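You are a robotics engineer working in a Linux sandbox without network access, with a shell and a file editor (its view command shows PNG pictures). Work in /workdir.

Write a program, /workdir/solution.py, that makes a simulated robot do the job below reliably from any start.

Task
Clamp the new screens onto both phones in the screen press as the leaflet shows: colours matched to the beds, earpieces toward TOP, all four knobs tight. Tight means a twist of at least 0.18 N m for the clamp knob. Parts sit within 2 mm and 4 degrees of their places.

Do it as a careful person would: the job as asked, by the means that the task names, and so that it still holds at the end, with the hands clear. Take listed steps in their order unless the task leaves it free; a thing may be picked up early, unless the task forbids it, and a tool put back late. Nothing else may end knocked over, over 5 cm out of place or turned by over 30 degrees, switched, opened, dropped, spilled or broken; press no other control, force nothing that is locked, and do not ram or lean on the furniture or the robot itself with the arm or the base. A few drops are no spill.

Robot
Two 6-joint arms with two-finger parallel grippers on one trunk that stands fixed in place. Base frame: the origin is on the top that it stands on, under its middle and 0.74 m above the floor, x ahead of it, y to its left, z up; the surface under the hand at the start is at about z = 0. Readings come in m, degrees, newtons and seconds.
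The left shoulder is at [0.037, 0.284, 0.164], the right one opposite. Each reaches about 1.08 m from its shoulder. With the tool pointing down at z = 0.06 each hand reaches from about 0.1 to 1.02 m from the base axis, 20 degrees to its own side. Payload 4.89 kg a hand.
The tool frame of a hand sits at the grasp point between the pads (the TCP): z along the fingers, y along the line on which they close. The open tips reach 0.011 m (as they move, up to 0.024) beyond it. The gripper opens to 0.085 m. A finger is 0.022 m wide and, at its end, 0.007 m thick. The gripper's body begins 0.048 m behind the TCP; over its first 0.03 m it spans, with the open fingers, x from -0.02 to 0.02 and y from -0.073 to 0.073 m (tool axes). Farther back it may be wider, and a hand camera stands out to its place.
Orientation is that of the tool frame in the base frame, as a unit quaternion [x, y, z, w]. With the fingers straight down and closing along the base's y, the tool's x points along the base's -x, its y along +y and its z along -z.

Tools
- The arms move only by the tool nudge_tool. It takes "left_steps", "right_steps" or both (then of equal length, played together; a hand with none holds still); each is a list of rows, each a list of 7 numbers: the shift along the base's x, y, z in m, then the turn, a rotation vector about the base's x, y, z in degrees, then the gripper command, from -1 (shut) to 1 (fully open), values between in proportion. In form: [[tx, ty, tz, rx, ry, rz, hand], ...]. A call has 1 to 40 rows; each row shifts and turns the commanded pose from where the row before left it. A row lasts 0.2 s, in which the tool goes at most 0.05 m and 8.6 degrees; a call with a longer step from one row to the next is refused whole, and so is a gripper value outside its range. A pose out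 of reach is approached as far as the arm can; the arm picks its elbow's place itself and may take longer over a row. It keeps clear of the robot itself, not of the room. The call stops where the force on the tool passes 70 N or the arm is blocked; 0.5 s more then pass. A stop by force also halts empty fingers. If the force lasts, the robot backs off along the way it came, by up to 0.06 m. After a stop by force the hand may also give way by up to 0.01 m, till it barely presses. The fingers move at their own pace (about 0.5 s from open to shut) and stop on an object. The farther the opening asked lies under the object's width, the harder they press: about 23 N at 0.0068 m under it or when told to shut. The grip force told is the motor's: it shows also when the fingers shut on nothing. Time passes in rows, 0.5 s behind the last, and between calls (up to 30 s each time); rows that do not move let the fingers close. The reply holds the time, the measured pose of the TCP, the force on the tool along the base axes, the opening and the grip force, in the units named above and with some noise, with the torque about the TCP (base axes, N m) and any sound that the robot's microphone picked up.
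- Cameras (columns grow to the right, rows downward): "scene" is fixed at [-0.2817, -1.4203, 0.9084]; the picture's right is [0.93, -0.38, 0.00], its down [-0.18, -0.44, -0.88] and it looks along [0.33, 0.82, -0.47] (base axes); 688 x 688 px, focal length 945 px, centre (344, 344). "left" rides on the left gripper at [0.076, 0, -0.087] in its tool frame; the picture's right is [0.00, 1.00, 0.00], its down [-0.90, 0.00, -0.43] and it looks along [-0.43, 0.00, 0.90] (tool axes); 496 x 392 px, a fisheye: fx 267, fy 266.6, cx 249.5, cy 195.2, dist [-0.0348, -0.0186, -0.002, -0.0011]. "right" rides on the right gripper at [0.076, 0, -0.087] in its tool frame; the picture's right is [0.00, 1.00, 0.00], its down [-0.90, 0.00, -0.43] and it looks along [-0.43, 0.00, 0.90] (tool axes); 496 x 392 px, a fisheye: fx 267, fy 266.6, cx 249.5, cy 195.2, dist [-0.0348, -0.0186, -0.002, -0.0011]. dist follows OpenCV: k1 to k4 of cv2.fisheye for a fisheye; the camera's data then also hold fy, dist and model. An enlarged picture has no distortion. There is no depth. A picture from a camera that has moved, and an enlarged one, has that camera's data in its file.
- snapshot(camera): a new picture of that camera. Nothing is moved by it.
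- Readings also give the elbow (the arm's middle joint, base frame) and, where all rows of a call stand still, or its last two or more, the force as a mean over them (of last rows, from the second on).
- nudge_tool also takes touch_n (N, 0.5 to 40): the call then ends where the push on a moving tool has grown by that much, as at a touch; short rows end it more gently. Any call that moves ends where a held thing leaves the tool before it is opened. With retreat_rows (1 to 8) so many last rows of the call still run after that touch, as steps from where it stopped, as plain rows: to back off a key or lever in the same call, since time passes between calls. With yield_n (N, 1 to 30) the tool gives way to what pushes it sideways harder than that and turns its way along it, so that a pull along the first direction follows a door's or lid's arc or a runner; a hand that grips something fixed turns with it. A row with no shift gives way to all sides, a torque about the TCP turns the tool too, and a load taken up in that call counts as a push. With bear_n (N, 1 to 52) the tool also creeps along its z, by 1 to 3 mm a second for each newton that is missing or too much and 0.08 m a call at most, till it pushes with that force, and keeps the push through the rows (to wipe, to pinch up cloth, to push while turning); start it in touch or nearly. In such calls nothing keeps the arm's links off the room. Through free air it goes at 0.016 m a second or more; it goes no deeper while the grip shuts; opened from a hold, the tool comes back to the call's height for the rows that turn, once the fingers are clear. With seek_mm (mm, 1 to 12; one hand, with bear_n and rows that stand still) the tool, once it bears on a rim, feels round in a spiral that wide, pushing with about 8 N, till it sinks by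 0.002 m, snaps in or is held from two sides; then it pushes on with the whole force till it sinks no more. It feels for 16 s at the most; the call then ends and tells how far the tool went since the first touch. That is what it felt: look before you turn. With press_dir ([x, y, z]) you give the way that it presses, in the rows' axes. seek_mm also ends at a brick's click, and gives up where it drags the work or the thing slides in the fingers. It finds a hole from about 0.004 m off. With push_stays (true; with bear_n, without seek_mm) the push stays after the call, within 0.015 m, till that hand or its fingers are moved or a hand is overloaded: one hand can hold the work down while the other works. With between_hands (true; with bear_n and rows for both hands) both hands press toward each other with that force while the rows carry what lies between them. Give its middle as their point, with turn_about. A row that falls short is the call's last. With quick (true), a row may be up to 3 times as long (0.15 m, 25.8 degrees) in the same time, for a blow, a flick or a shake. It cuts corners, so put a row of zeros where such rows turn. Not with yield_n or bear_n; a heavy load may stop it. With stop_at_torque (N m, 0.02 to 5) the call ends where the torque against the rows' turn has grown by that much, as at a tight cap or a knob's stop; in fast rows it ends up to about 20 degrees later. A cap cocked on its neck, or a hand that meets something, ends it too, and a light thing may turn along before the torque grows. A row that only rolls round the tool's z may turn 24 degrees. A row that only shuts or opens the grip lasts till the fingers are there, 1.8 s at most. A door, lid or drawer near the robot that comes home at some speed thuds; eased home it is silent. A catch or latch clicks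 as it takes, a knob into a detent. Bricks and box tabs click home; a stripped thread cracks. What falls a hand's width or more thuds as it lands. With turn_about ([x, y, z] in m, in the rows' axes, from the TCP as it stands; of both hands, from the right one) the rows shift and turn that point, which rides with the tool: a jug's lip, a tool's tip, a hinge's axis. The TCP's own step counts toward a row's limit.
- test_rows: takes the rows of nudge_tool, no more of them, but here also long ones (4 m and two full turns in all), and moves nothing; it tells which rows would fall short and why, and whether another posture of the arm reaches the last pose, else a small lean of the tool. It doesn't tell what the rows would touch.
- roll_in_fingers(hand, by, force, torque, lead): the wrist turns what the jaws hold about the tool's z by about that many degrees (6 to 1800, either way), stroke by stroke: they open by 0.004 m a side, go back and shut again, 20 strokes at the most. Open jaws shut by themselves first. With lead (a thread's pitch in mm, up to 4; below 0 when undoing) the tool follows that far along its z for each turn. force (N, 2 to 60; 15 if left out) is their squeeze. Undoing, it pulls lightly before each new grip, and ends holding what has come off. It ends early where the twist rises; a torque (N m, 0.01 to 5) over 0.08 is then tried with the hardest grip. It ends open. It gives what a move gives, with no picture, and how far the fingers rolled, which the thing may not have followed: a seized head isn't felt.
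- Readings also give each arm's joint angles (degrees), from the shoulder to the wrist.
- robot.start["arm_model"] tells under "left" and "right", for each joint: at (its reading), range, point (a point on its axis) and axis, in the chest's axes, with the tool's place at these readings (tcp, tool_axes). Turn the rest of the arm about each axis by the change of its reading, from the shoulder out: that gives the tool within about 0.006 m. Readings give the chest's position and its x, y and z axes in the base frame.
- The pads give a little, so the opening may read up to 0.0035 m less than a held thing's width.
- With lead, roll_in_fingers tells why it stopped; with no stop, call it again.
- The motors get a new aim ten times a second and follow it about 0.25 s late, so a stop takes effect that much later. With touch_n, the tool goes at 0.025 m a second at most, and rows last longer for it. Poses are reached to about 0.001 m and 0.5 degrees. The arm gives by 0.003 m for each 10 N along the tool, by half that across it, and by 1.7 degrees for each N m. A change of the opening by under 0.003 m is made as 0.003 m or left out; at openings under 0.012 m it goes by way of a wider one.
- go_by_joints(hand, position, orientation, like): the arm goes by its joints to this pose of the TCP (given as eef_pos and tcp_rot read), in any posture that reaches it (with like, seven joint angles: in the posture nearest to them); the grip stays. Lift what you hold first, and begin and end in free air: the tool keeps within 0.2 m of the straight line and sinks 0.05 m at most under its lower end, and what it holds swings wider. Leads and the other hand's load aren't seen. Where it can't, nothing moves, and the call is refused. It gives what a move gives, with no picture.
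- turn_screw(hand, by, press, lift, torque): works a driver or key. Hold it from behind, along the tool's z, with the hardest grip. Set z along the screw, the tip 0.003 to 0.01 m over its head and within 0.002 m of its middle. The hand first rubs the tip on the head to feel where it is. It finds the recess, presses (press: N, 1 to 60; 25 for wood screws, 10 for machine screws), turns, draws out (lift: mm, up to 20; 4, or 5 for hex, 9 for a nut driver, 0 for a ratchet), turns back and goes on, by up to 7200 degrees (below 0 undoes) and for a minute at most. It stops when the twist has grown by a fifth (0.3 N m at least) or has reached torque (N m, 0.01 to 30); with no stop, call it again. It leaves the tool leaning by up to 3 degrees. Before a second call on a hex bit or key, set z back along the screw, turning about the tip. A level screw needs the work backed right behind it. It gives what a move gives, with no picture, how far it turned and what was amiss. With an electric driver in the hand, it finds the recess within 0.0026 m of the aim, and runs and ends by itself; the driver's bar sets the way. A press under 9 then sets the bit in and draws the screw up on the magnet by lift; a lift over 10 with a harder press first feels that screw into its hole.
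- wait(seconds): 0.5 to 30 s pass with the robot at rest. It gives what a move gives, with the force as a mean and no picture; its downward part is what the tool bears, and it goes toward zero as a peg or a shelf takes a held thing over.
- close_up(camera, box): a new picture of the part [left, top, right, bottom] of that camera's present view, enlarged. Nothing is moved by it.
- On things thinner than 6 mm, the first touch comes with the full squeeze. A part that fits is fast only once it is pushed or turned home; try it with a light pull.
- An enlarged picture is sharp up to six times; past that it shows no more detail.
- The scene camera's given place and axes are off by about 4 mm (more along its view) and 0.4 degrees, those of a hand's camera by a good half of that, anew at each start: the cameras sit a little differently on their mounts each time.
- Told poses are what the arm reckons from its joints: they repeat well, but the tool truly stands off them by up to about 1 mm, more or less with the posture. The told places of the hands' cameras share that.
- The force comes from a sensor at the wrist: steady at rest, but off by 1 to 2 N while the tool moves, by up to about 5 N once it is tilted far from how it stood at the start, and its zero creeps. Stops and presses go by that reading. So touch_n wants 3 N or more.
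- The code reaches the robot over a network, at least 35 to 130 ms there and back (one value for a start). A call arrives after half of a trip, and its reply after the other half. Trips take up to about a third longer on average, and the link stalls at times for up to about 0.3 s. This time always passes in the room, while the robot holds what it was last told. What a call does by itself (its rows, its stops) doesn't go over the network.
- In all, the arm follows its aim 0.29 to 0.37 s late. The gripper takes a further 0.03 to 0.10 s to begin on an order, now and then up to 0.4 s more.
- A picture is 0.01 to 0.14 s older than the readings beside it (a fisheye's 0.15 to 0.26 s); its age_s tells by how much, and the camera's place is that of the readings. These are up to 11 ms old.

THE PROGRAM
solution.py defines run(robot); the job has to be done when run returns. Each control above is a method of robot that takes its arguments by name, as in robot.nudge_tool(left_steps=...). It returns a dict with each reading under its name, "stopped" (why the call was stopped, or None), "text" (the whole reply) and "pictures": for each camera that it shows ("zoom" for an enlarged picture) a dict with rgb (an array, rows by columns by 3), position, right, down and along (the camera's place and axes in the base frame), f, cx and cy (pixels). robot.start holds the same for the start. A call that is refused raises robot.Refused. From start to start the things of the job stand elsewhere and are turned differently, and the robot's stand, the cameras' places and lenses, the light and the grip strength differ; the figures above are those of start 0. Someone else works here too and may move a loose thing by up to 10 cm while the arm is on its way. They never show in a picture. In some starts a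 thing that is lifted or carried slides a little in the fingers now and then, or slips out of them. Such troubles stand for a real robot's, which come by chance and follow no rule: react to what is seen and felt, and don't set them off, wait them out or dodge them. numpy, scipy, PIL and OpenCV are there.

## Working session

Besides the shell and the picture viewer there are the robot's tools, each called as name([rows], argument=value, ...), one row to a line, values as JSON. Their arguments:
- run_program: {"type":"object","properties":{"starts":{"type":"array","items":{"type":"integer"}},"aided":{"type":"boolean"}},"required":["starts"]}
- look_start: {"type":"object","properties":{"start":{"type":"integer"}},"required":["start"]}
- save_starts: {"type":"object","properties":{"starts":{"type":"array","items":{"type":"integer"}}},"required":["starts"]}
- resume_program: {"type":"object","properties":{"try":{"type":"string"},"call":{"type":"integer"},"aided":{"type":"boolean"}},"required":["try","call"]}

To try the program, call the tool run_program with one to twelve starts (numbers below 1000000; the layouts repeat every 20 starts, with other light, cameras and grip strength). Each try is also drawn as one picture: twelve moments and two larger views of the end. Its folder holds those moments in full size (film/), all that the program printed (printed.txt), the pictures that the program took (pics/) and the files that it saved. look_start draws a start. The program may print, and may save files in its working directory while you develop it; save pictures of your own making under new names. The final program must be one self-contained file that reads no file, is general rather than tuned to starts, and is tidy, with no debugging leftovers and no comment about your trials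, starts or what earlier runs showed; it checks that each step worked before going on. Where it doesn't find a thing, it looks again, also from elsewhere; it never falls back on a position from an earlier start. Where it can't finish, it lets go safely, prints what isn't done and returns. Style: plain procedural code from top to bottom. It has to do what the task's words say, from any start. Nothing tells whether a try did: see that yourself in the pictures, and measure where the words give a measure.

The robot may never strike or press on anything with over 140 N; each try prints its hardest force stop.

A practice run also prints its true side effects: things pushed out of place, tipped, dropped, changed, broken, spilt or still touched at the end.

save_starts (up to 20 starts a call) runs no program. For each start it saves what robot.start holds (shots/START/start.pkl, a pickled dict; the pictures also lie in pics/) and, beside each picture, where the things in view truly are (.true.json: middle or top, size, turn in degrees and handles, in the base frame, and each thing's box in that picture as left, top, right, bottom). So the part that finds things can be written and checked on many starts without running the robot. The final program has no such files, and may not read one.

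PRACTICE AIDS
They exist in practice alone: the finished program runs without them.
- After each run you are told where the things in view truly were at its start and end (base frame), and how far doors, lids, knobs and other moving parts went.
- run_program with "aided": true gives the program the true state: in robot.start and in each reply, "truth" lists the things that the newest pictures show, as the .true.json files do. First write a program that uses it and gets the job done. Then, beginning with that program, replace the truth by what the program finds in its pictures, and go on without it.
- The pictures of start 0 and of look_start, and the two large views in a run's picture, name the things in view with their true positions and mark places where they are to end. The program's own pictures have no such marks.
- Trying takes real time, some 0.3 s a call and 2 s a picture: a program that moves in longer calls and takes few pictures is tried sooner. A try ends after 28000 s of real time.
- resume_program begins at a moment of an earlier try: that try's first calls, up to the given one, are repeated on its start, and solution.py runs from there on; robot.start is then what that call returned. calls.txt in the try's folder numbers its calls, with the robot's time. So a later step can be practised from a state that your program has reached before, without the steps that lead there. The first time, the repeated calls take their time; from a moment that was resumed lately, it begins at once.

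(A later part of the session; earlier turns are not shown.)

```bash
cd /workdir; sed -n 480,960p solution.py
```

```text
def outline(thing, view):
    """The edges of a thing that a camera sees, in the thing's frame."""
    kind, edges = thing["kind"], edges_of(thing["kind"], thing["colour"])
    if kind == "bar" and tilt(thing["pose"]) > 45:
        return apply(BAR_FLANK, rectangle(0.1896, 0.0096, 0.001, spacing=0.004))
    if kind != "knob":
        return edges
    eye, height = (inv(thing["pose"]) @ view["pose"])[:3, 3], SIZE[kind][2]
    aside = np.cross(eye, (0, 0, 1)) / (norm(eye[:2]) + 1e-9)
    flanks = ((DRUM_RADIUS, -0.001, 0.001 - DRUM_HEIGHT), (BOSS_RADIUS, -0.001 - DRUM_HEIGHT, 0.001 - height))
    edges = np.vstack([edges] + [segment((0, 0, high), (0, 0, low), 0.002) + side * radius * aside
                                 for radius, high, low in flanks for side in (-1, 1)])
    rays = (eye - edges[:, 0]) / norm(eye - edges[:, 0], axis=1)[:, None]
    x, y, z = (edges[:, 0] + rays * np.arange(0.001, 0.03, 0.001)[:, None, None]).T
    inside = np.hypot(x, y) < np.where(z > -DRUM_HEIGHT, DRUM_RADIUS, BOSS_RADIUS) - 0.0002
    hidden = (inside & (z < 0) & (z > -height)).any(1)
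    end_on = np.abs((rays * (edges[:, 1] - edges[:, 0])).sum(1)) > 0.9e-4
    return edges[~hidden & ~end_on]


# ---------------------------------------------------------------- finding outlines in pictures

def project(view, points):
    """The pixels of points in the base frame, for a plain lens or a fisheye."""
    local = apply(inv(view["pose"]), points)
    x, y, z = local[..., 0], local[..., 1], local[..., 2]
    if "dist" in view:
        aside = np.hypot(x, y) + 1e-12
        angle = np.minimum(np.arctan2(aside, z), 1.4)
        scale = angle * np.polyval([*view["dist"][::-1], 1], angle ** 2) / aside
    else:
        scale = 1 / np.maximum(z, 1e-3)
    return np.stack([view["cx"] + view["f"] * scale * x, view["cy"] + view["f"] * scale * y], -1)


def sample(image, pixels):
    """The colours at these pixels; NaN outside the picture."""
    return cv2.remap(image, pixels.astype(np.float32), None, cv2.INTER_LINEAR, borderValue=(np.nan,) * 3)


def square(middle, half, step):
    """A grid of cells on a level plane round a pose: its first cell's position, its step and its width in cells."""
    return middle[:3, 3] - (half, half, 0), step, next_fast_len(int(2 * half / step))


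def flatten(view, grid):
    """A picture as it lies on a grid."""
    origin, step, count = grid
    rows, columns = np.indices((count, count))
    points = origin + step * np.dstack([columns, rows, 0 * rows])
    blur = max(0.5, 0.4 * step * view["f"] / norm(points.mean((0, 1)) - view["pose"][:3, 3]))
    return sample(cv2.GaussianBlur(view["rgb"], (0, 0), blur), project(view, points))


def edge_spectrum(image):
    """The spectrum of an image's edges, each with its direction and little of its contrast."""
    dy, dx = np.gradient(image, axis=(0, 1))
    xx, yy, xy = (dx * dx).sum(2), (dy * dy).sum(2), (dx * dy).sum(2)
    field = np.nan_to_num(np.dstack([yy - xx, -2 * xy]) / (xx + yy + 25)[..., None])
    return fft2(cv2.GaussianBlur(field, (0, 0), 0.8) @ np.array([1, 1j], np.complex64))


def match(spectrum, edges, step):
    """How well a flat outline follows an image's edges, for each shift by rows and columns."""
    columns, rows, _ = np.rint(edges[:, 0] / step).astype(int).T % len(spectrum)
    template = np.zeros_like(spectrum)
    np.add.at(template, (rows, columns), np.exp(2j * np.angle((edges[:, 1] - edges[:, 0]) @ (1, 1j, 0))))
    return ifft2(spectrum * fft2(template).conj()).real / len(edges)


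def peaks(scores, grid, yaws, least):
    """The peaks in some score maps on a grid, one map for each yaw: (score, pose), best first."""
    origin, step, _ = grid
    best, turn = np.max(scores, 0), np.argmax(scores, 0)
    cells = np.argwhere((best >= least) & (best == maximum_filter(best, int(0.02 / step))))
    found = [(best[row, column], frame(*origin + (column * step, row * step, 0), yaws[turn[row, column]]))
             for row, column in cells]
    return sorted(found, key=lambda place: -place[0])


def search(image, grid, edges, yaws, least):
    """The places in a flattened picture where an outline follows its edges."""
    spectrum = edge_spectrum(image)
    return peaks([match(spectrum, apply(frame(yaw=yaw), edges), grid[1]) for yaw in yaws], grid, yaws, least)


def align(views, thing, guesses):
    """Shifts each guess at a thing's pose, level and by up to 25 mm, to where all pictures bear it out best."""
    step = 0.0007 if thing["kind"] == "knob" else 0.0015
    cells, spectra, found = int(0.025 / step), {}, []
    for guess in guesses:
        level = round(guess[2, 3] / 0.006) * 0.006
        grid = square(frame(*guesses[0][:2, 3], level), SIZE[thing["kind"]][0] / 2 + 0.035, step)
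        if level not in spectra:
            spectra[level] = [edge_spectrum(flatten(view, grid)) for view in views]
        scores = 0
        for view, spectrum in zip(views, spectra[level]):
            eye = view["pose"][:3, 3]
            rays = apply(guess, outline(dict(thing, pose=guess), view)) - eye
            flat = eye + rays * (level - eye[2]) / rays[..., 2:]
            scores += match(spectrum, flat - grid[0], step) * np.sqrt(len(flat))
        window = np.roll(scores, (cells, cells), (0, 1))[:2 * cells + 1, :2 * cells + 1]
        row, column = np.unravel_index(window.argmax(), window.shape)
        found.append((window.max(), moved(guess, step * np.array([column - cells, row - cells, 0]))))
    return found


def find_edges(view, strokes, reach):
    """For each stroke: whether it is in the picture, not hidden by an arm's foot, and whether an edge lies
    within reach across it; that edge's pixel and its normal in mm a pixel."""
    pixels, ahead = project(view, strokes).transpose(1, 0, 2)
    normal = (ahead - pixels)[:, ::-1] * (1, -1) / norm(ahead - pixels, axis=1)[:, None]
    scale = view["f"] / max(apply(inv(view["pose"]), strokes)[..., 2].mean(), 0.05)
    count = int(8 * reach * scale) + 8
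    offsets = np.arange(-count - 24, count + 25) / 8
    profile = sample(view["rgb"], pixels[:, None] + normal[:, None] * offsets[:, None])
    slope = 8 * np.nan_to_num(norm(gaussian_filter1d(profile, 7, axis=1, order=1), axis=2))[:, 24:-24]
    offsets = offsets[24:-24]
    crest = (slope[:, 1:-1] > slope[:, :-2]) & (slope[:, 1:-1] >= slope[:, 2:]) & (slope[:, :-2] * slope[:, 2:] > 0)
    merit = slope[:, 1:-1] * crest * (1 - 0.7 * (offsets[1:-1] / offsets[-1]) ** 2)
    pixels = pixels + normal * offsets[1:-1][merit.argmax(1), None]
    bare = cdist(strokes[:, 0, :2], list(NOW["base"].values())).min(1) > FOOT_RADIUS
    return bare & np.isfinite(profile[:, count + 24, 0]), bare & (merit.max(1) > 3), pixels, 1000 * normal / scale


def adjust(model, values, thing, slack, reaches):
    """Fits a thing's outline to pictures. model turns some values, of which slack gives the likely size, into
    the thing's pose and the views. Gives better values, and how many strokes were found and how many missed."""
    def misfit(values):
        pose, views = model(values)
        return np.concatenate([((project(view, apply(pose, strokes[:, 0])) - pixels) * normal).sum(1)[good]
                               for view, strokes, (_, good, pixels, normal) in zip(views, outlines, found)])

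    def cost(values):
        miss = misfit(values) / (250 * reach)
        return np.r_[np.sign(miss) * np.sqrt(np.log1p(miss ** 2)) * 0.4, values / slack]

    for reach in reaches:
        pose, views = model(values)
        outlines = [outline(dict(thing, pose=pose), view) for view in views]
        found = [find_edges(view, apply(pose, strokes), reach) for view, strokes in zip(views, outlines)]
        values = least_squares(cost, values, x_scale=slack, max_nfev=15).x
    hits = np.sum(np.abs(misfit(values)) < 500 * reaches[-1])
    return values, hits, sum(max(shown.sum(), len(shown) / 2) for shown, *_ in found) - hits


def measure(views, thing, guesses, slack, enough=1.0):
    """A thing's pose; None if the pictures don't show it. The first guess is the likeliest: it stands
    if more than the share enough of its outline is found."""
    likeliest, *others = align(views, thing, guesses)
    distance = np.mean([gap(view["pose"], guesses[0])[0] for view in views])
    fits, reaches = [], np.array([0.003, 0.0015, 0.001]) * max(1, distance / 0.17)
    for _, start in [likeliest] + sorted(others, key=lambda place: -place[0])[:24 if thing["kind"] == "knob" else 6]:
        def model(values):
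            pivot = levelled(thing["kind"], start)
            return pivot @ small(values) @ inv(pivot) @ start, views

        values, hits, misses = adjust(model, np.zeros(6), thing, np.array(slack, float), reaches)
        fits.append((hits * (1 if fits else 1.04) - misses, hits / (hits + misses), model(values)[0]))
        if fits[0][1] > enough:
            break
    _, share, pose = max(fits, key=lambda fit: fit[0])
    return pose if share > 0.6 else None


# ---------------------------------------------------------------- telling things apart

RED, GREEN, BLUE = (1, -1, 0), (-1, 2, -1), (-1, 0, 1)
YELLOW, COOL = (1, 1, -2), (-2, 1, 1)
MAT_COLOUR = np.array([0.667, 1, 0.83])


def patch(view, pose, x, y, length, width):
    """The colours on a rectangle in a thing's frame, one to a row."""
    xs, ys = np.meshgrid(x + np.linspace(-0.5, 0.5, 9) * length, y + np.linspace(-0.5, 0.5, 9) * width)
    return sample(view["rgb"], project(view, apply(pose, np.stack([xs, ys, 0 * xs], -1)))).reshape(-1, 3)


def hue_of(colours, hue):
    """How far colours lean toward a hue, whatever their brightness."""
    return colours @ np.array(hue) / (colours.sum(-1) + 10)


def tint(colours, hue, percentile=50):
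    return np.percentile(hue_of(colours, hue), percentile)


def is_mat(colours):
    return (hue_of(colours, GREEN) > 0.135) & (colours.mean(-1) > 45)


def white_balance(views):
    """The gains for red, green and blue that take a camera's cast out of the mat's colour."""
    colours = np.vstack([MAT_COLOUR] + [view["rgb"][is_mat(view["rgb"])] for view in views])
    return np.float32(MAT_COLOUR / np.median(colours / colours[:, 1:2], 0))


def balanced(view, gains):
    return dict(view, rgb=np.minimum(view["rgb"] * gains, 255 * gains.min()))


def identify_slab(view, pose):
    """Which of the phone-sized parts lies at a pose, turned so that x points to its earpiece; or None."""
    face, middle = patch(view, pose, 0, 0, 0.11, 0.045), patch(view, pose, -0.01, 0, 0.04, 0.03)
    if tint(face, RED, 15) > 0.1:
        return dict(kind="pad", colour=None, pose=pose)
    if not abs(tint(middle, COOL)) < 0.22:
        return None
    for turned in (pose, pose @ frame(yaw=180)):
        blue_strip = tint(patch(view, turned, -0.0495, 0, 0.012, 0.03), BLUE, 75) - tint(middle, BLUE)
        yellow_strip = tint(patch(view, turned, 0.017, 0, 0.01, 0.03), YELLOW, 85) - tint(middle, YELLOW)
        if blue_strip > 0.06 and yellow_strip > 0.1:
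            rim = np.median([patch(view, turned, -0.01, side * 0.022, 0.05, 0.001) for side in (-1, 1)])
            return dict(kind="body", colour="white" if rim > 1.1 * np.median(middle) else "black", pose=turned)
        label, beside = (tint(patch(view, turned, 0.0425, y, 0.007, 0.01), GREEN, 60) for y in (-0.0185, 0.0185))
        if label > 0.1 and label - beside > 0.1:
            ends = min(np.median(patch(view, turned, x, 0, 0.004, 0.036)) for x in (-0.057, 0.057))
            white = ends > max(110, 1.6 * np.percentile(patch(view, turned, 0, 0, 0.09, 0.04).mean(1), 10))
            return dict(kind="screen", colour="white" if white else "black", pose=turned)
    dark, light = np.percentile(face.mean(1), (5, 95))
    if dark > max(90, 0.5 * light) and abs(tint(face, COOL)) < 0.13:
        return dict(kind="plate", colour=None, pose=pose)
    return None


def is_bar(view, pose):
    """Whether brass or its glare runs along a pose, and stands out from what is beside it and beyond its ends."""
    core = frame(*apply(pose, (0, 0, -SIZE["bar"][2] / 2)), *angles(pose)[:2])
    along = patch(view, core, 0, 0, 0.15, 0.004)
    around = [patch(view, core, 0, y, 0.15, 0.004) for y in (-0.022, 0.022)]
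    around += [patch(view, core, x, 0, 0.006, 0.024) for x in (-0.109, 0.109)]
    brass = tint(along, YELLOW, 75)
    if brass > 0.2 and np.median(along[:, 0]) > 110 and tint(along, RED) < 0.15 and tint(along, COOL, 85) < 0.05:
        return not any(tint(area, YELLOW, 80) > 0.6 * brass for area in around)
    return np.median(along) > 200 and all(tint(area, COOL, 20) > 0.1 for area in around)


def is_knob(view, pose):
    """Whether a spot is grey, with the green mat or a blue rest most of the way round it."""
    around = sample(view["rgb"], project(view, apply(pose, circle(0.026, count=32))))
    return abs(tint(patch(view, pose, 0, 0, 0.013, 0.013), YELLOW)) < 0.06 and tint(around, COOL, 22) > 0.1


def identify(view, kind, pose):
    """What lies at a pose that has this kind's shape; or None."""
    if kind in SLABS:
        return identify_slab(view, pose)
    return dict(kind=kind, colour=None, pose=pose) if (is_bar if kind == "bar" else is_knob)(view, pose) else None


def spot_shapes(view, kind, grid, least):
    """The places in a picture that have this kind's shape, with its top near a grid: (score, pose), best first."""
    image = flatten(view, grid)
    if kind != "knob":
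        shape = edges_of("pad") if kind in SLABS else rectangle(0.19, 0.0155, 0.001)
        return search(image, grid, shape, range(0, 180, 4 if kind in SLABS else 2), least)
    greys = [~((hue_of(image, COOL) > 0.1) | (image.mean(2) > limit)) for limit in np.geomspace(20, 170, 10)]
    radius = grid[1] * np.hypot(*np.mgrid[-10:11, -10:11])
    core, ring = radius < 0.011, (radius > 0.022) & (radius < 0.029)
    blobs = [cv2.filter2D(grey.astype(float), -1, core / core.sum() - ring / ring.sum()) for grey in greys]
    return peaks(blobs, grid, [0] * len(blobs), least)


def distinct(things, distance):
    """Those of some things that don't lie close to one before them."""
    kept = []
    for thing in things:
        if all(apart(thing["pose"], other["pose"]) > distance for other in kept):
            kept.append(thing)
    return kept


def find_things(views):
    """The loose things in some survey pictures, as most of these have them; the best attested first."""
    sightings = []
    for view, (kind, top) in product(views, (("pad", 0.016), ("bar", 0.01), ("knob", 0.014))):
        places = spot_shapes(view, kind, square(raised(view["aim"], top), 0.36, 0.003), 0.6)
        named = [dict(thing, score=score) for score, pose in places if (thing := identify(view, kind, pose))]
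        sightings += distinct(named, 0.4 * SIZE[kind][0])
    for thing in sightings:
        same = [seen for seen in like(thing, sightings) if apart(seen["pose"], thing["pose"]) < 0.015]
        thing["votes"] = sum(seen["score"] ** 4 for seen in same)
    return distinct(sorted(sightings, key=lambda thing: -thing["votes"] - thing["score"]), 0.027)


def postures(kind, aslant):
    """The ways in which a thing may lie, from a level pose that is about right."""
    if kind == "knob":
        steps = {0: 360, 22: 30, 46: 10, 68: 30, 90: 10, 112: 30, 135: 30, 158: 30, 180: 360}
        return [frame(yaw=yaw, pitch=pitch) for pitch, step in steps.items() for yaw in range(0, 360, step)]
    if kind == "bar":
        ways = ((-3, -1.5, 0, 1.5, 3), (0, -4, 4, -9, 9, -15, 15) if aslant else (0,), (0, 90))
    elif aslant:
        ways = ((-3, 0, 3, 177, 180, 183), (0, -7, 7, -15, 15, -25, 25), range(-60, 61, 12))
    else:
        ways = ((-4, -2, 0, 2, 4), (0,), (0,))
    return [frame(0, 0, 0, *way) for way in product(*ways)]


def examine(views, thing, lost=False):
    """A thing that should lie about at its pose, as some pictures show it; None if it isn't there.
    One that was lost or has moved must be known by its marks; else it is enough that nothing speaks against it."""
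    kind, expected = thing["kind"], thing["pose"]
    guesses = [lying(kind, levelled(kind, expected) @ posture, support)
               for posture in postures(kind, lost) for support in SUPPORTS]
    pose = measure(views, thing, [expected] + guesses, (5, 5, 3, 0.1 if kind == "bar" else 3, 3, 5))
    if pose is None:
        return None
    if kind == "knob":
        turn = (bearing(pose[:, 2]), tilt(pose)) if 10 < tilt(pose) < 170 else (0, 180 * (tilt(pose) > 90))
        return dict(thing, pose=frame(*pose[:3, 3], *turn))
    named = list(filter(None, (identify(view, kind, pose) for view in views)))
    if not (named or lost) and close(pose, expected, 0.01, 6):
        return dict(thing, pose=pose)
    return next(iter(like(thing, named)), None)


def find_near(views, part, spot):
    """A part of this sort that isn't known yet, however it lies, in pictures of a spot; or None."""
    kind, rough = part["kind"], []
    for view, support in product(views, SUPPORTS[::2]):
        for score, pose in spot_shapes(view, kind, square(frame(*spot[:2, 3], support + 0.008), 0.28, 0.003), 0.35):
            named = like(part, filter(None, [identify(view, kind, pose)]))
            rough.append(dict(part, pose=pose, score=score + 0.5 * len(named) - apart(pose, spot)))
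    for thing in distinct(sorted(rough, key=lambda thing: -thing["score"]), 0.02)[:14]:
        seen = examine(views, thing, lost=True)
        if seen and not is_among(seen, NOW["loose"] + NOW["placed"]):
            return seen
    return None


def find_beds(views):
    """The rough pose of the press's beds, but for which end is TOP; or None."""
    found = []
    for view in views:
        grid = square(raised(view["aim"], BED_Z), 0.36, 0.003)
        found += search(flatten(view, grid), grid, edges_of("beds"), range(-90, 90, 4), 0.7)
    return max(found, key=lambda place: place[0])[1] if found else None


def find_mat(views):
    """Where the bare green mat shows: a mask and its grid."""
    mat, grid = 0, square(frame(0.35, 0.05), 0.8, 0.004)
    for view in views:
        mat = mat | cv2.morphologyEx(is_mat(flatten(view, grid)).astype(np.uint8), cv2.MORPH_OPEN, np.ones((5, 5)))
    return mat, grid


def find_room(mat, grid):
    """From the mat's outline: the x of the back wall, the y of the left wall and the leaflet's foot."""
    origin, step, _ = grid
    last_cells = [np.flatnonzero(mat.sum(axis) > 0.15 / step).max(initial=0) for axis in (0, 1)]
    back, left = origin[:2] + step * np.array(last_cells)
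    half = LEAFLET_WIDTH / 2
    foot = np.vstack([segment((0, -half, 0), (0, half, 0), 0.0053)]
                     + [segment((0.002, y, 0), (0.06, y, 0), 0.002) for y in (-half, half)])
    found = search(255 * mat[..., None].astype(np.float32), grid, foot, range(-20, 21), 0.5)
    return back, left, next((pose for _, pose in found if back - 0.4 < pose[0, 3] < back - 0.1), None)


def read_beds(view, beds):
    """The pose of the beds with x toward their TOP mark, and the side on which the white bed lies."""
    def unevenness(end):
        return sum(patch(view, beds, end * 0.0505, side * BED_Y, 0.005, 0.016).mean(1).std() for side in (-1, 1))

    if unevenness(-1) > unevenness(1):
        beds = beds @ frame(yaw=180)
    return beds, max((-1, 1), key=lambda side: np.median(patch(view, beds, 0, side * BED_Y, 0.08, 0.028)))


# ---------------------------------------------------------------- looking round

def begin(robot):
    """Notes what the robot tells of itself and parks both arms."""
    note(robot.start)
    lens = robot.start["pictures"]
    NOW.update(lens=lens, mount={hand: inv(tool(hand)) @ camera_pose(lens[hand]) for hand in HANDS},
               base={hand: np.array(robot.start["arm_model"][hand]["point"][0][:2]) for hand in HANDS},
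               correction=dict.fromkeys(HANDS, np.eye(4)), gains=dict.fromkeys(HANDS, np.ones(3, np.float32)),
               opening=dict.fromkeys(HANDS, FULL_OPEN), span=FULL_OPEN, room=[block(frame(0.6, 0, 0.3), 1, 2, 0.3)],
               beds={}, working=None, surveys=0, loose=[], placed=[], missed=[], failed=[], blocked=[])
    NOW["parked"] = {hand: arm_spheres(hand, stations(hand)[-1]) for hand in HANDS}
    for hand in HANDS:
        pass_through(robot, hand, [raised(tool(hand), 0.06), *stations(hand)])


def survey(robot):
    """Pictures of the whole table. Each survey looks from other places than the one before."""
    views, variant = [], (0, 1, -1)[NOW["surveys"] % 3]
    NOW["surveys"] += 1
    for hand in sorted(HANDS, key=lambda hand: hand != NOW["working"]):
        use(robot, hand)
        if rise(robot, hand):
            set_opening(robot, hand, FULL_OPEN)
        own = []
        for y, twists in ((0.05, (-135, -45, 45, 135)), (0.31, (135, 45, -45, -135))):
            spot = frame(0.35 + 0.02 * variant, SIDE[hand] * y + 0.04, 0.42)
            for twist in twists:
                above = spot @ frame(yaw=to_polar(hand, spot @ DOWN)[0] + twist + 20 * variant)
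                if travel(robot, hand, above @ DOWN):
                    aim = above @ frame(0.095, 0, -0.42)
                    own.append(dict(look(robot, hand, corners(aim, 0.55, 0.55)), aim=frame(*aim[:3, 3])))
        gains = white_balance(own)
        NOW["gains"][hand] = NOW["gains"][hand] * gains
        views += [balanced(view, gains) for view in own]
    return views


def list_loose(views):
    """Adds to the loose things that are known: of each sort the best attested, as many as are needed."""
    def near(thing, poses):
        return any(apart(thing["pose"], pose) < 0.03 for pose in poses)

    NOW["mat"] = find_mat(views)
    for thing in sorted(find_things(views), key=lambda thing: near(thing, NOW["missed"])):
        x, y = (inv(NOW["leaflet"]) @ thing["pose"])[:2, 3]
        printed = x > 0 and abs(y) < LEAFLET_WIDTH / 2
        known = [other["pose"] for other in like(thing, NOW["loose"] + NOW["placed"])]
        needed = 4 if thing["kind"] == "knob" else 1 if thing["colour"] else 2
        if len(known) < needed and not (near(thing, known) or printed or on_press(thing["pose"])):
            NOW["loose"].append(thing)


def look_near(robot, part, spot):
    """Looks for a part round a spot, from several sides that change with each survey, and notes it if it is found."""
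    middle = frame(*spot[:2, 3], 0.02)
    for hand in (NOW["working"], OTHER[NOW["working"]]):
        use(robot, hand)
        views, swing = [], to_polar(hand, middle @ DOWN)[0] + (-20, 0, 20)[NOW["surveys"] % 3]
        for lean, twist in product((-10, -35, 35), (-135, -45, 45, 135, 90, 0, -90)):
            pose = middle @ frame(yaw=swing + twist, pitch=lean) @ frame(0.03, 0, 0.22) @ DOWN
            if len(views) < 4 and travel(robot, hand, pose):
                set_opening(robot, hand, FULL_OPEN)
                views.append(look(robot, hand, corners(middle, 0.3, 0.3)))
        if len(views) > 1:
            NOW["loose"] += filter(None, [find_near(views, part, spot)])
            return


def fixtures(back, left):
    """The fixed obstacles: table, walls, leaflet, the robot's mast and the press with its pins and studs."""
    press, sheet = NOW["press"], NOW["leaflet"] @ frame(pitch=-LEAFLET_SLOPE) @ frame(LEAFLET_LENGTH / 2)
    blocks = [block(frame(z=-0.003), 3, 3, 0.1), block(frame(back + 0.1, 0, 2), 0.2, 3, 2),
              block(frame(0, left + 0.1, 2), 3, 0.2, 2), block(sheet, LEAFLET_LENGTH, LEAFLET_WIDTH, 0.2, 0.014),
              block(frame(z=0.06), 0, 0, 0.06, 0.055), block(raised(press, PRESS_SIZE[2]), *PRESS_SIZE)]
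    posts = [(x, y, PIN_TOP) for x, y in PINS] + [(STUD_X, 0, STUD_TOP)]
    spots = {(a * x, b * y + side * BED_Y, top) for x, y, top in posts for a, b, side in product((-1, 1), repeat=3)}
    return blocks + [block(press @ frame(x, y, top - 0.003), 0, 0, top, 0.003) for x, y, top in spots]


def calibrate(robot, hand, rough):
    """Looks at the empty beds from many sides. That tells where they are for this arm, and how its camera sits."""
    use(robot, hand)
    swing = to_polar(hand, rough @ DOWN)[0]
    middle = frame(*rough[:3, 3], swing)
    spots = [frame(z=0.24), *(frame(z=0.12, yaw=yaw) for yaw in (-150, -75, 75, 150)),
             frame(0, 0.06, 0.14), frame(0, -0.06, 0.14), frame(0.06, 0, 0.14), frame(0.05, 0, 0.13, pitch=25)]
    views = [look(robot, hand, corners(rough, 0.135, 0.16))
             for spot in spots if travel(robot, hand, middle @ spot @ DOWN)]
    grid, yaws = square(rough, 0.12, 0.001), bearing(rough[:, 0]) + np.arange(-5, 6)
    matches = [search(flatten(view, grid), grid, edges_of("beds"), yaws, 0.4)[:1] for view in views]
    if sum(map(len, matches)) < 5:
        return False

    def model(values):
        return (rough @ small([*values[6:9], 0, 0, values[9]]),
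                [dict(view, pose=view["pose"] @ small(values[:6])) for view in views])

    def mismatch(values):
        beds, corrected = model(values)
        misses = [project(new, corners(beds, 0.1, 0.1)) - project(old, corners(pose, 0.1, 0.1))
                  for new, old, found in zip(corrected, views, matches) for _, pose in found]
        return np.r_[np.ravel(misses) / 10, values / slack]

    slack = np.array([2, 2, 2, 0.3, 0.3, 0.3, 20, 20, 1, 10])
    values = least_squares(mismatch, np.zeros(10), loss="soft_l1", x_scale=slack).x
    values, hits, misses = adjust(model, values, dict(kind="beds", colour=None), slack, (0.003, 0.0015, 0.001))
    if hits < 4 * misses:
        return False
```

```bash
cd /workdir; sed -n 960,1435p solution.py
```

```text
        return False
    beds, views = model(values)
    NOW["correction"][hand] = small(values[:6])
    NOW["beds"][hand], NOW["white_side"] = read_beds(views[0], beds)
    return True


def get_bearings(robot):
    """Finds the press, the room and the parts."""
    views = []
    for _ in range(3):
        views += survey(robot)
        beds, (back, left, NOW["leaflet"]) = find_beds(views), find_room(*find_mat(views))
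        if beds is None or NOW["leaflet"] is None:
            continue
        NOW["press"] = raised(beds, -BED_Z)
        NOW["room"] = fixtures(back, left)
        list_loose(views)
        if all(hand in NOW["beds"] or calibrate(robot, hand, beds) for hand in (NOW["working"], OTHER[NOW["working"]])):
            NOW["press"] = raised(NOW["beds"][NOW["working"]], -BED_Z)
            NOW["room"] = fixtures(back, left)
            return
    raise RuntimeError("the press and its leaflet were not found")



# ---------------------------------------------------------------- choosing a hold

def on_end(pose):
    """Whether a knob stands about upright or upside down."""
    return abs(tilt(pose) - 90) > 65


def upper_face(thing):
    """Where to grip a thing as it lies: a frame on top of it, and how far below that the finger tips go."""
    kind, pose = thing["kind"], thing["pose"]
    if kind == "knob":
        upright = -180 * (tilt(pose) > 90) if on_end(pose) else -tilt(pose)
        top = pose @ frame(z=-DRUM_HEIGHT / 2, pitch=upright) @ frame(z=DRUM_HEIGHT / 2)
        return top, min(GRIP_DEPTH[kind], top[2, 3] - bottom(kind, pose) - 0.001)
    if kind == "bar" and tilt(pose) > 45:
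        return pose @ BAR_FLANK, GRIP_DEPTH[kind] / 2
    return pose, min(GRIP_DEPTH[kind], max(pose[2, 3] - 0.0005, SIZE[kind][2] - 0.0005))


def holds(thing):
    """The ways to hold a thing, each with a cost: the tool's pose in the thing's frame. The tool may lean
    about the line on which the fingers close, to reach what lies close to an arm's foot or has fallen over."""
    kind, (top, depth) = thing["kind"], upper_face(thing)
    turns = range(0, 360, 30) if kind == "knob" and on_end(thing["pose"]) else (0, 180)
    offsets = {"knob": (0,), "bar": (0, 20, -20, 45, -45, 70, -70, 90, -90)}.get(kind, (0, 12, -12, 24, -24, 42, -42))
    corner = 0.004 if kind == "knob" else 0.008
    for turn, lean, offset in product(turns, (0, 15, -15, 30, -30, 45, -45), offsets):
        raise_by = 0.011 * abs(np.sin(np.radians(lean)))
        tip = frame(offset / 1000 - corner * np.sign(lean), 0, raise_by - depth, pitch=lean)
        hold = inv(thing["pose"]) @ top @ frame(yaw=turn) @ tip @ frame(z=finger_reach(SIZE[kind][1])) @ DOWN
        yield np.hypot(lean, tilt(hold @ DOWN)) / 14 + (lean < 0) + abs(offset) / 8, hold


def alike(kind, pose):
    """The poses in which a thing lies just as it does in this one."""
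    turns = {"body": (0,), "screen": (0,), "knob": range(0, 360, 30)}.get(kind, (0, 180))
    return [pose @ frame(yaw=turn) for turn in turns]


def spare_places(thing, posture):
    """Poses on the bare mat where a thing can be set down for a new grip: first those from which
    it can be taken and turned upright, and of these the nearest."""
    kind, near = thing["kind"], thing["pose"]
    mat, (origin, step, _) = NOW["mat"]
    footprint = rectangle(SIZE[kind][0] + 0.02, SIZE[kind][1] + 0.04, 0, spacing=0.008)[:, 0]
    footprint = np.vstack([footprint, footprint / 2, footprint / 5])
    heading, blocks, places = bearing(near[:, 2 if kind == "knob" else 0]), obstacles(), []
    for turn in (0, -45, 45, -90, 90, -135, 135, 180):
        spots = [frame(x, y, 0.012, heading + turn)
                 for x in np.arange(0.15, 0.55, 0.025) for y in np.arange(-0.4, 0.55, 0.025)]
        bare = []
        for spot in sorted(spots, key=lambda spot: apart(spot, near)):
            points = apply(spot, footprint)
            columns, rows, _ = np.rint((points - origin) / step).astype(int).T
            if (mat[rows, columns].all() and all(apart(spot, frame(*base)) > 0.22 for base in NOW["base"].values())
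                    and keeps_off(np.c_[points, np.zeros(len(points))], blocks, 0.012)):
                bare.append(dict(thing, pose=lying(kind, spot @ posture)))
        for there in distinct(bare, 0.1)[:4]:
            handy = any(tilt(hold @ DOWN) < MOST_LEAN and plan_fetch(hand, there, hold)
                        for (_, hold), hand in product(holds(there), HANDS))
            places.append((apart(there["pose"], near) + abs(turn) / 1000 - handy, there["pose"]))
    spins = range(0, 360, 30) if kind == "knob" and not on_end(posture) else (0,)
    return [place @ frame(yaw=spin) for _, place in sorted(places, key=lambda place: place[0]) for spin in spins]


def hovering(kind, place):
    """A thing's pose above its place, clear of the studs if that is on the press."""
    return lying(kind, place, STUD_TOP + 0.015 if on_press(place) else LIFT)


def lifted(thing, hold):
    """The tool's pose once it has lifted a thing: back the way it came, or straight up from between the pins."""
    return (raised if on_press(thing["pose"]) else backed)(thing["pose"] @ hold, LIFT)


def open_fingers(kind, hold):
    return hand_spheres(held_width(kind, inv(hold)) + PLAY)


def is_blocked(pose):
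    """Whether the fingers have met something on their way down to about this pose."""
    return any(apart(backed(pose, -0.02), backed(other, -0.02)) < 0.015 and abs(pose[:3, 1] @ other[:3, 1]) > 0.9
               for other in NOW["blocked"])


def plan_fetch(hand, thing, hold):
    """The free path on which the open fingers come down round a thing, and a little farther; or None."""
    gripped = thing["pose"] @ hold
    path = line(backed(gripped, LOOK_BACK + 0.02), backed(gripped, 0.02)) + line(backed(gripped, 0.02), gripped, 0.005)
    free = is_free(hand, path[::-1], open_fingers(thing["kind"], hold), obstacles(thing, 0.005), 0)
    return path + [backed(gripped, -0.004)] if free and not is_blocked(gripped) else None


def can_seat(hand, kind, hold, place, blocks, margin):
    """Whether the shut fingers can come down to a place, and the open ones leave it."""
    seated = place @ hold
    return (is_free(hand, line(backed(seated, LIFT), seated, 0.007)[::-1], open_fingers(kind, hold), blocks, margin)
            and is_free(hand, line(hovering(kind, place) @ hold, seated, 0.007),
                        hand_spheres(held_width(kind, inv(hold))), blocks, margin - 0.001))


def plan_carry(hand, thing, hold, place):
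    """A free path on which a gripped thing gets to a place; or None."""
    kind, blocks = thing["kind"], obstacles(but=thing)
    if not can_seat(hand, kind, hold, place, blocks, 0):
        return None
    above = hovering(kind, place) @ hold
    carry = next(routes(hand, lifted(thing, hold), above, load_spheres(kind, inv(hold)), blocks), None)
    return carry and carry + line(above, raised(place @ hold, -0.003))


def choose_hold(robot, thing, places):
    """The easiest hand, hold and place that the robot can do, with that hand ready; or None.
    places gives for each hand the poses that would do."""
    options = []
    for hand, (cost, hold) in product(HANDS, holds(thing)):
        gripped = thing["pose"] @ hold
        out, _, twist = to_polar(hand, gripped)[1:4]
        cost += 3 * sum(other == hand and close(pose, gripped, 0.008, 10) for other, pose in NOW["failed"])
        options.append((cost + 0.5 * (hand != NOW["working"]) + (out > 0.8) + abs(twist) / 300, hand, hold))
    for _, hand, hold in sorted(options, key=lambda option: option[0]):
        fetch = plan_fetch(hand, thing, hold)
        for place in places[hand] if fetch else []:
            carry = tilt(place @ hold @ DOWN) < MOST_LEAN and plan_carry(hand, thing, hold, place)
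            if not carry:
                continue
            use(robot, hand)
            set_opening(robot, hand, held_width(thing["kind"], inv(hold)) + PLAY)
            approach = next(routes(hand, tool(hand), fetch[0], open_fingers(thing["kind"], hold), obstacles()), None)
            if not (approach and in_reach(robot, hand, approach, fetch)):
                break
            if in_reach(robot, hand, approach, fetch, carry):
                return hand, hold, place
    return None


def plan_transfer(robot, thing, goal):
    """A hand, hold and place for a thing: its goal, else the mat for a new grip. A bar that lies on its
    side is set down aslant, to fall flat. A knob that lies upside down is put on its side, if need be by two steps."""
    kind = thing["kind"]
    goals = {hand: sorted(alike(kind, NOW["beds"][hand] @ goal), key=lambda place: gap(thing["pose"], place)[1])
             for hand in HANDS}
    choice = choose_hold(robot, thing, goals)
    for posture in [frame()] + {"bar": [frame(roll=42)], "knob": [frame(pitch=90), frame(pitch=180)]}.get(kind, []):
        choice = choice or choose_hold(robot, thing, dict.fromkeys(HANDS, spare_places(thing, posture)))
    return choice


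# ---------------------------------------------------------------- picking up and putting down

def holding(hand):
    return NOW["opening"][hand] == 0 and abs(NOW[hand + "_grip_width"] - NOW["span"]) < 0.004


def let_go(robot, hand):
    """Opens the fingers and draws them back."""
    set_opening(robot, hand, NOW["span"] + PLAY)
    slide(robot, hand, backed(tool(hand), LIFT), 0.01)


def look_at(robot, hand, kind, pose):
    length, width, thickness = SIZE[kind]
    return look(robot, hand, corners(pose, length + 0.04, width + 0.04, thickness))


def sight(robot, hand, thing, gripped):
    """A thing that should lie about here, seen from two places behind the tool's pose; or None."""
    views = []
    for spots in ([frame(-0.03, side * 0.045, -0.11) for side in (1, -1)], [frame(z=-LOOK_BACK)]):
        if any(travel(robot, hand, gripped @ spot) for spot in spots):
            views.append(look_at(robot, hand, thing["kind"], thing["pose"]))
    seen = examine(views, thing) if views else None
    return seen if seen and not is_among(seen, NOW["placed"]) else None


def measure_grip(robot, hand, thing):
    """A held thing's pose in the tool's frame, where it may have slid, tipped or turned; None if it isn't seen."""
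    view, before = look_at(robot, hand, thing["kind"], tool(hand) @ NOW["grip"]), DOWN @ NOW["grip"]
    pads = frame(z=0.004 - finger_reach(NOW["span"]))
    turns, tips = (0, -3, 3, -6, 6) if thing["kind"] == "bar" else (0,), sorted(range(-40, 41, 4), key=abs)
    guesses = [pads @ frame(z=-sunk, yaw=turn, pitch=tip) @ inv(pads) @ before
               for sunk, turn, tip in product((0, 0.003, 0.006, 0.01, -0.003), turns, tips)]
    view = dict(view, pose=DOWN @ inv(tool(hand)) @ view["pose"])
    pose = measure([view], thing, guesses, (5, 1, 2, 1, 3, 2), 0.75 if thing["kind"] == "knob" else 0.85)
    return None if pose is None else DOWN @ pose


def grasp(robot, hand, gripped):
    """Comes down along the open fingers, feeling for anything in their way, and shuts them, lightly at first.
    Tells whether they hold."""
    if settle(robot, hand, backed(gripped, 0.022)):
        arrived = slide(robot, hand, backed(tool(hand), -0.022), 0.004, touch_n=5)
        if close(tool(hand), gripped, 0.0035, 3):
            if not arrived:
                slide(robot, hand, backed(tool(hand), 0.0015))
            set_opening(robot, hand, NOW["span"] - 0.002)
            set_opening(robot, hand, 0)
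        else:
            NOW["blocked"].append(gripped)
    if not holding(hand):
        let_go(robot, hand)
    return holding(hand)


def pick(robot, hand, thing, hold):
    """Grips a thing and lifts it. Tells whether the fingers got hold of it."""
    gripped, fetch = thing["pose"] @ hold, plan_fetch(hand, thing, hold)
    NOW["span"] = held_width(thing["kind"], inv(hold))
    if not (fetch and travel(robot, hand, fetch[0]) and in_reach(robot, hand, fetch) and grasp(robot, hand, gripped)):
        return False
    NOW["grip"] = inv(tool(hand)) @ thing["pose"]
    slide(robot, hand, lifted(thing, hold), 0.008)
    return True


def lower(robot, hand, kind, place):
    """Lowers a held thing till it touches. A knob then feels for its stud; a flat part that meets the sloping
    tip of a pin is moved the way in which the pin pushes it. Tells whether the thing got down to its place."""
    def height():
        return tool(hand)[2, 3] - seated[2, 3]

    def caught():
        return holding(hand) and height() > (0.012 if not on_press(place) else 0.003 if kind in SLABS else 0.004)

    seated = place @ inv(NOW["grip"])
    if not settle(robot, hand, raised(seated, 0.028)):
        return False
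    unloaded = np.array(NOW[hand + "_ft_force"])
    slide(robot, hand, raised(tool(hand), -0.031), 0.002, touch_n=4)
    if kind == "knob" and on_press(place) and caught():
        move(robot, hand, [tool(hand)] * 6, bear_n=8, seek_mm=4, press_dir=[0, 0, -1])
    for _ in range(4):
        if kind in SLABS and on_press(place) and caught():
            slide(robot, hand, raised(tool(hand), -0.0015))
            push = (NOW[hand + "_ft_force"] - unloaded) * (1, 1, 0)
            slide(robot, hand, moved(raised(tool(hand), 0.003), 0.0006 * push / max(norm(push), 1)))
            slide(robot, hand, raised(tool(hand), -0.003 - height()), 0.002, touch_n=4)
    return holding(hand) and not caught()


def put(robot, hand, thing, place):
    """Carries a held thing to a place and lets go of it once it is seated there. Tells whether it did."""
    kind, above = thing["kind"], hovering(thing["kind"], place)
    for x, y in [(0, 0)] * 3 + [(0.7, 0), (-0.7, 0), (0, 0.7), (0, -0.7)] * on_press(place):
        if not (holding(hand) and travel(robot, hand, above @ inv(NOW["grip"]), load_spheres(kind, NOW["grip"]))):
            return False
        before, seen = NOW["grip"], measure_grip(robot, hand, thing)
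        NOW["grip"] = before if seen is None else seen
        if not (close(before, NOW["grip"], 0.004, 4) and holding(hand)):
            continue
        if not can_seat(hand, kind, inv(NOW["grip"]), place, obstacles(), -0.002):
            return False
        if lower(robot, hand, kind, place @ small([x, y, 0, 0, 0, 0])):
            let_go(robot, hand)
            return True
        slide(robot, hand, above @ inv(NOW["grip"]), 0.008)
        if seen is None:
            break
    return False


def set_aside(robot, hand, thing):
    """Puts a held thing that won't go to its place down on the mat, level or else as it hangs.
    Gives the place where it should now be."""
    held = dict(thing, pose=tool(hand) @ NOW["grip"])
    for posture in (frame(), frame(0, 0, 0, 0, *angles(held["pose"])[1:])):
        for place in spare_places(held, posture):
            if not holding(hand):
                return tool(hand) @ NOW["grip"]
            if tilt(place @ inv(NOW["grip"]) @ DOWN) < MOST_LEAN and put(robot, hand, thing, place):
                return place
    raise RuntimeError(f"there is no room to put down a {thing['kind']}")


def pushes(thing):
    """The ways to push a thing with shut fingers, as the tool's first and last pose: best
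    down a steep slope, else lengthwise and toward the bare mat."""
    kind, (top, depth) = thing["kind"], upper_face(thing)
    length, width, thickness = SIZE[kind]
    way = bearing((next(iter(spare_places(thing, frame())), NOW["press"]) - top)[:, 3])
    edges = [top @ frame(yaw=turn) @ frame(-(width if turn % 180 else length) / 2)
             for turn in range(0, 360, 30 if kind == "knob" else 90)]
    edges.sort(key=lambda edge: edge[2, 0] + 0.17 * (kind != "knob") * abs(edge[:, 0] @ top[:, 1])
               - 0.02 * np.cos(np.radians(bearing(edge[:, 0]) - way)))
    for edge, y, turn in product(edges, (0, 0.009, -0.009), (90, 270, 0, 180)):
        behind = frame(*edge[:3, 3], bearing(edge[:, 0])) @ frame(0, y, finger_reach(0) - min(depth, thickness - 0.001))
        if keeps_off(np.array([[*moved(top, 0.03 * behind[:3, 0])[:3, 3], thickness / 2]]), obstacles(but=thing), 0):
            yield [behind @ frame(x, yaw=turn) @ DOWN for x in (-0.014, 0.025)]


def shove(robot, thing):
    """Pushes a thing that the fingers can't get round a little way along."""
    for (start, end), hand in product(pushes(thing), HANDS):
        path = line(raised(start, 0.06), start, 0.01) + line(start, end, 0.005)
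        if is_blocked(start) or not is_free(hand, path, hand_spheres(0), obstacles(thing, 0.005), 0):
            continue
        use(robot, hand)
        set_opening(robot, hand, 0)
        if travel(robot, hand, path[0]) and in_reach(robot, hand, path):
            if not (slide(robot, hand, start, 0.004, touch_n=5) and slide(robot, hand, end, 0.002, touch_n=12)):
                NOW["blocked"].append(start)
            slide(robot, hand, raised(tool(hand), 0.06))
            return


def lies_at(thing, place):
    """Whether a thing lies in its place, well within what is allowed."""
    pose = thing["pose"]
    return (apart(pose, place) < 0.0015 and abs(pose[2, 3] - place[2, 3]) < max(0.0025, SIZE[thing["kind"]][2] / 2)
            and min(gap(pose, turned)[1] for turned in alike(thing["kind"], place)) < 2.5)


def forget(thing):
    NOW["loose"] = [other for other in NOW["loose"] if other is not thing]


def transfer(robot, thing, goal):
    """One attempt to take a loose thing to its goal, a pose in the frame of the beds.
    Gives the thing as it was last seen, or None, and the spot where it should be."""
    choice = plan_transfer(robot, thing, goal)
    if not choice:
        shove(robot, thing)
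        return None, thing["pose"]
    hand, hold, place = choice
    seen = sight(robot, hand, thing, thing["pose"] @ hold)
    forget(thing)
    if not (seen and close(seen["pose"], thing["pose"], 0.04, 20)):
        return seen, thing["pose"]
    if not pick(robot, hand, seen, hold):
        NOW["failed"].append((hand, seen["pose"] @ hold))
        return seen, seen["pose"]
    if not put(robot, hand, seen, place):
        NOW["failed"].append((hand, seen["pose"] @ hold))
        return None, set_aside(robot, hand, seen) if holding(hand) else tool(hand) @ NOW["grip"]
    if thing["kind"] == "knob" and on_press(place):
        return run_down(robot, goal) and dict(thing, pose=NOW["beds"][NOW["working"]] @ goal), place
    return sight(robot, hand, dict(thing, pose=place), tool(hand) @ frame(z=LIFT)), place


def bring(robot, part):
    """Takes a part to its goal. What isn't where it should be is looked for round there, then all over the table."""
    NOW["blocked"], spots = [], [NOW["beds"][NOW["working"]] @ part["goal"]]
    for attempt in range(24):
        place = NOW["beds"][NOW["working"]] @ part["goal"]
        thing = min(like(part, NOW["loose"]), key=lambda thing: apart(thing["pose"], place), default=None)
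        if thing is None:
            list_loose(survey(robot))
            if not like(part, NOW["loose"]):
                look_near(robot, part, spots[attempt % len(spots)])
        elif lies_at(thing, place):
            forget(thing)
            NOW["placed"].append(dict(part, pose=place))
            return
        else:
            seen, spot = transfer(robot, thing, part["goal"])
            forget(thing)
            if seen:
                NOW["loose"].append(seen)
            else:
                NOW["missed"].append(spot)
                spots.append(spot)
                look_near(robot, part, spot)
    raise RuntimeError(f"a {part['kind']} could not be brought to its place")


# ---------------------------------------------------------------- the knobs

def grip_knob(robot, goal):
    """Grips the knob on a stud from straight above. Gives the hand that holds it, or None."""
    NOW["span"] = SIZE["knob"][1]
    for hand in (NOW["working"], OTHER[NOW["working"]]):
        use(robot, hand)
        stud = frame(*(NOW["beds"][hand] @ goal)[:2, 3], KNOB_GRIP_Z + finger_reach(NOW["span"]))
        gripped = stud @ frame(yaw=to_polar(hand, stud @ DOWN)[0] + 80) @ DOWN
        if travel(robot, hand, raised(gripped, 0.04)):
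            set_opening(robot, hand, NOW["span"] + PLAY)
            if grasp(robot, hand, gripped):
                return hand
    return None


def turn_knob(robot, hand, angle, squeeze, torque):
    """Turns the gripped knob down its thread. Tells whether its twist rose to the torque first."""
    reply = note(robot.roll_in_fingers(hand=hand, by=angle, force=squeeze, torque=torque, lead=PITCH))
    NOW["opening"][hand] = NOW[hand + "_grip_width"]
    return "twist" in (reply["stopped"] or "")


def run_down(robot, goal):
    """Screws a knob down to just above the bar, so that the bar stays level. Tells whether the knob is there."""
    hand = grip_knob(robot, goal)
    if hand:
        for _ in range(2):
            if turn_knob(robot, hand, 900, 15, 0.08):
                break
        let_go(robot, hand)
    return bool(hand)


def tighten(robot, knobs):
    """Goes round the knobs, up to half a turn each, till each has stood the twist in three rounds."""
    firm = [0] * len(knobs)
    for torque, (number, knob) in product(TORQUES, enumerate(knobs)):
        if firm[number] < 3:
            hand = grip_knob(robot, knob["goal"])
            if hand:
                firm[number] += turn_knob(robot, hand, 180, 60, torque)
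                let_go(robot, hand)
    if min(firm) < 3:
        raise RuntimeError("a knob does not get tight")


# ---------------------------------------------------------------- the job

def list_parts():
    """The parts in the leaflet's order, each with its goal in the frame of the beds."""
    parts, top = [], 0.0
    for kind, (_, _, thickness) in SIZE.items():
        top += thickness + (THREAD if kind == "knob" else 0)
        for side, x in product((1, -1), (-STUD_X, STUD_X) if kind == "knob" else (0,)):
            colour = ("white" if side == NOW["white_side"] else "black") if kind in ("body", "screen") else None
            parts.append(dict(kind=kind, colour=colour, goal=frame(x, side * BED_Y, top)))
    return parts


def give_up(robot):
    """Sets down what the working hand holds, right where it is, and lifts the hand."""
    hand = NOW["working"]
    if hand and holding(hand):
        slide(robot, hand, raised(tool(hand), 0.02 - tool(hand)[2, 3]), 0.004, touch_n=4)
        let_go(robot, hand)
    if hand:
        rise(robot, hand)


def run(robot):
    try:
        begin(robot)
        get_bearings(robot)
        parts = list_parts()
        for part in parts:
            bring(robot, part)
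        tighten(robot, parts[-4:])
        rise(robot, NOW["working"])
        print("Both screens are clamped and all four knobs are tight.")
    except (RuntimeError, robot.Refused) as reason:
        placed = [part["kind"] for part in NOW["placed"]]
        missing = [kind for kind in SIZE if placed.count(kind) < (4 if kind == "knob" else 2)]
        print(f"Not done: {reason}. The knobs are not tight. Still to be placed: {', '.join(missing) or 'nothing'}.")
        give_up(robot)
```

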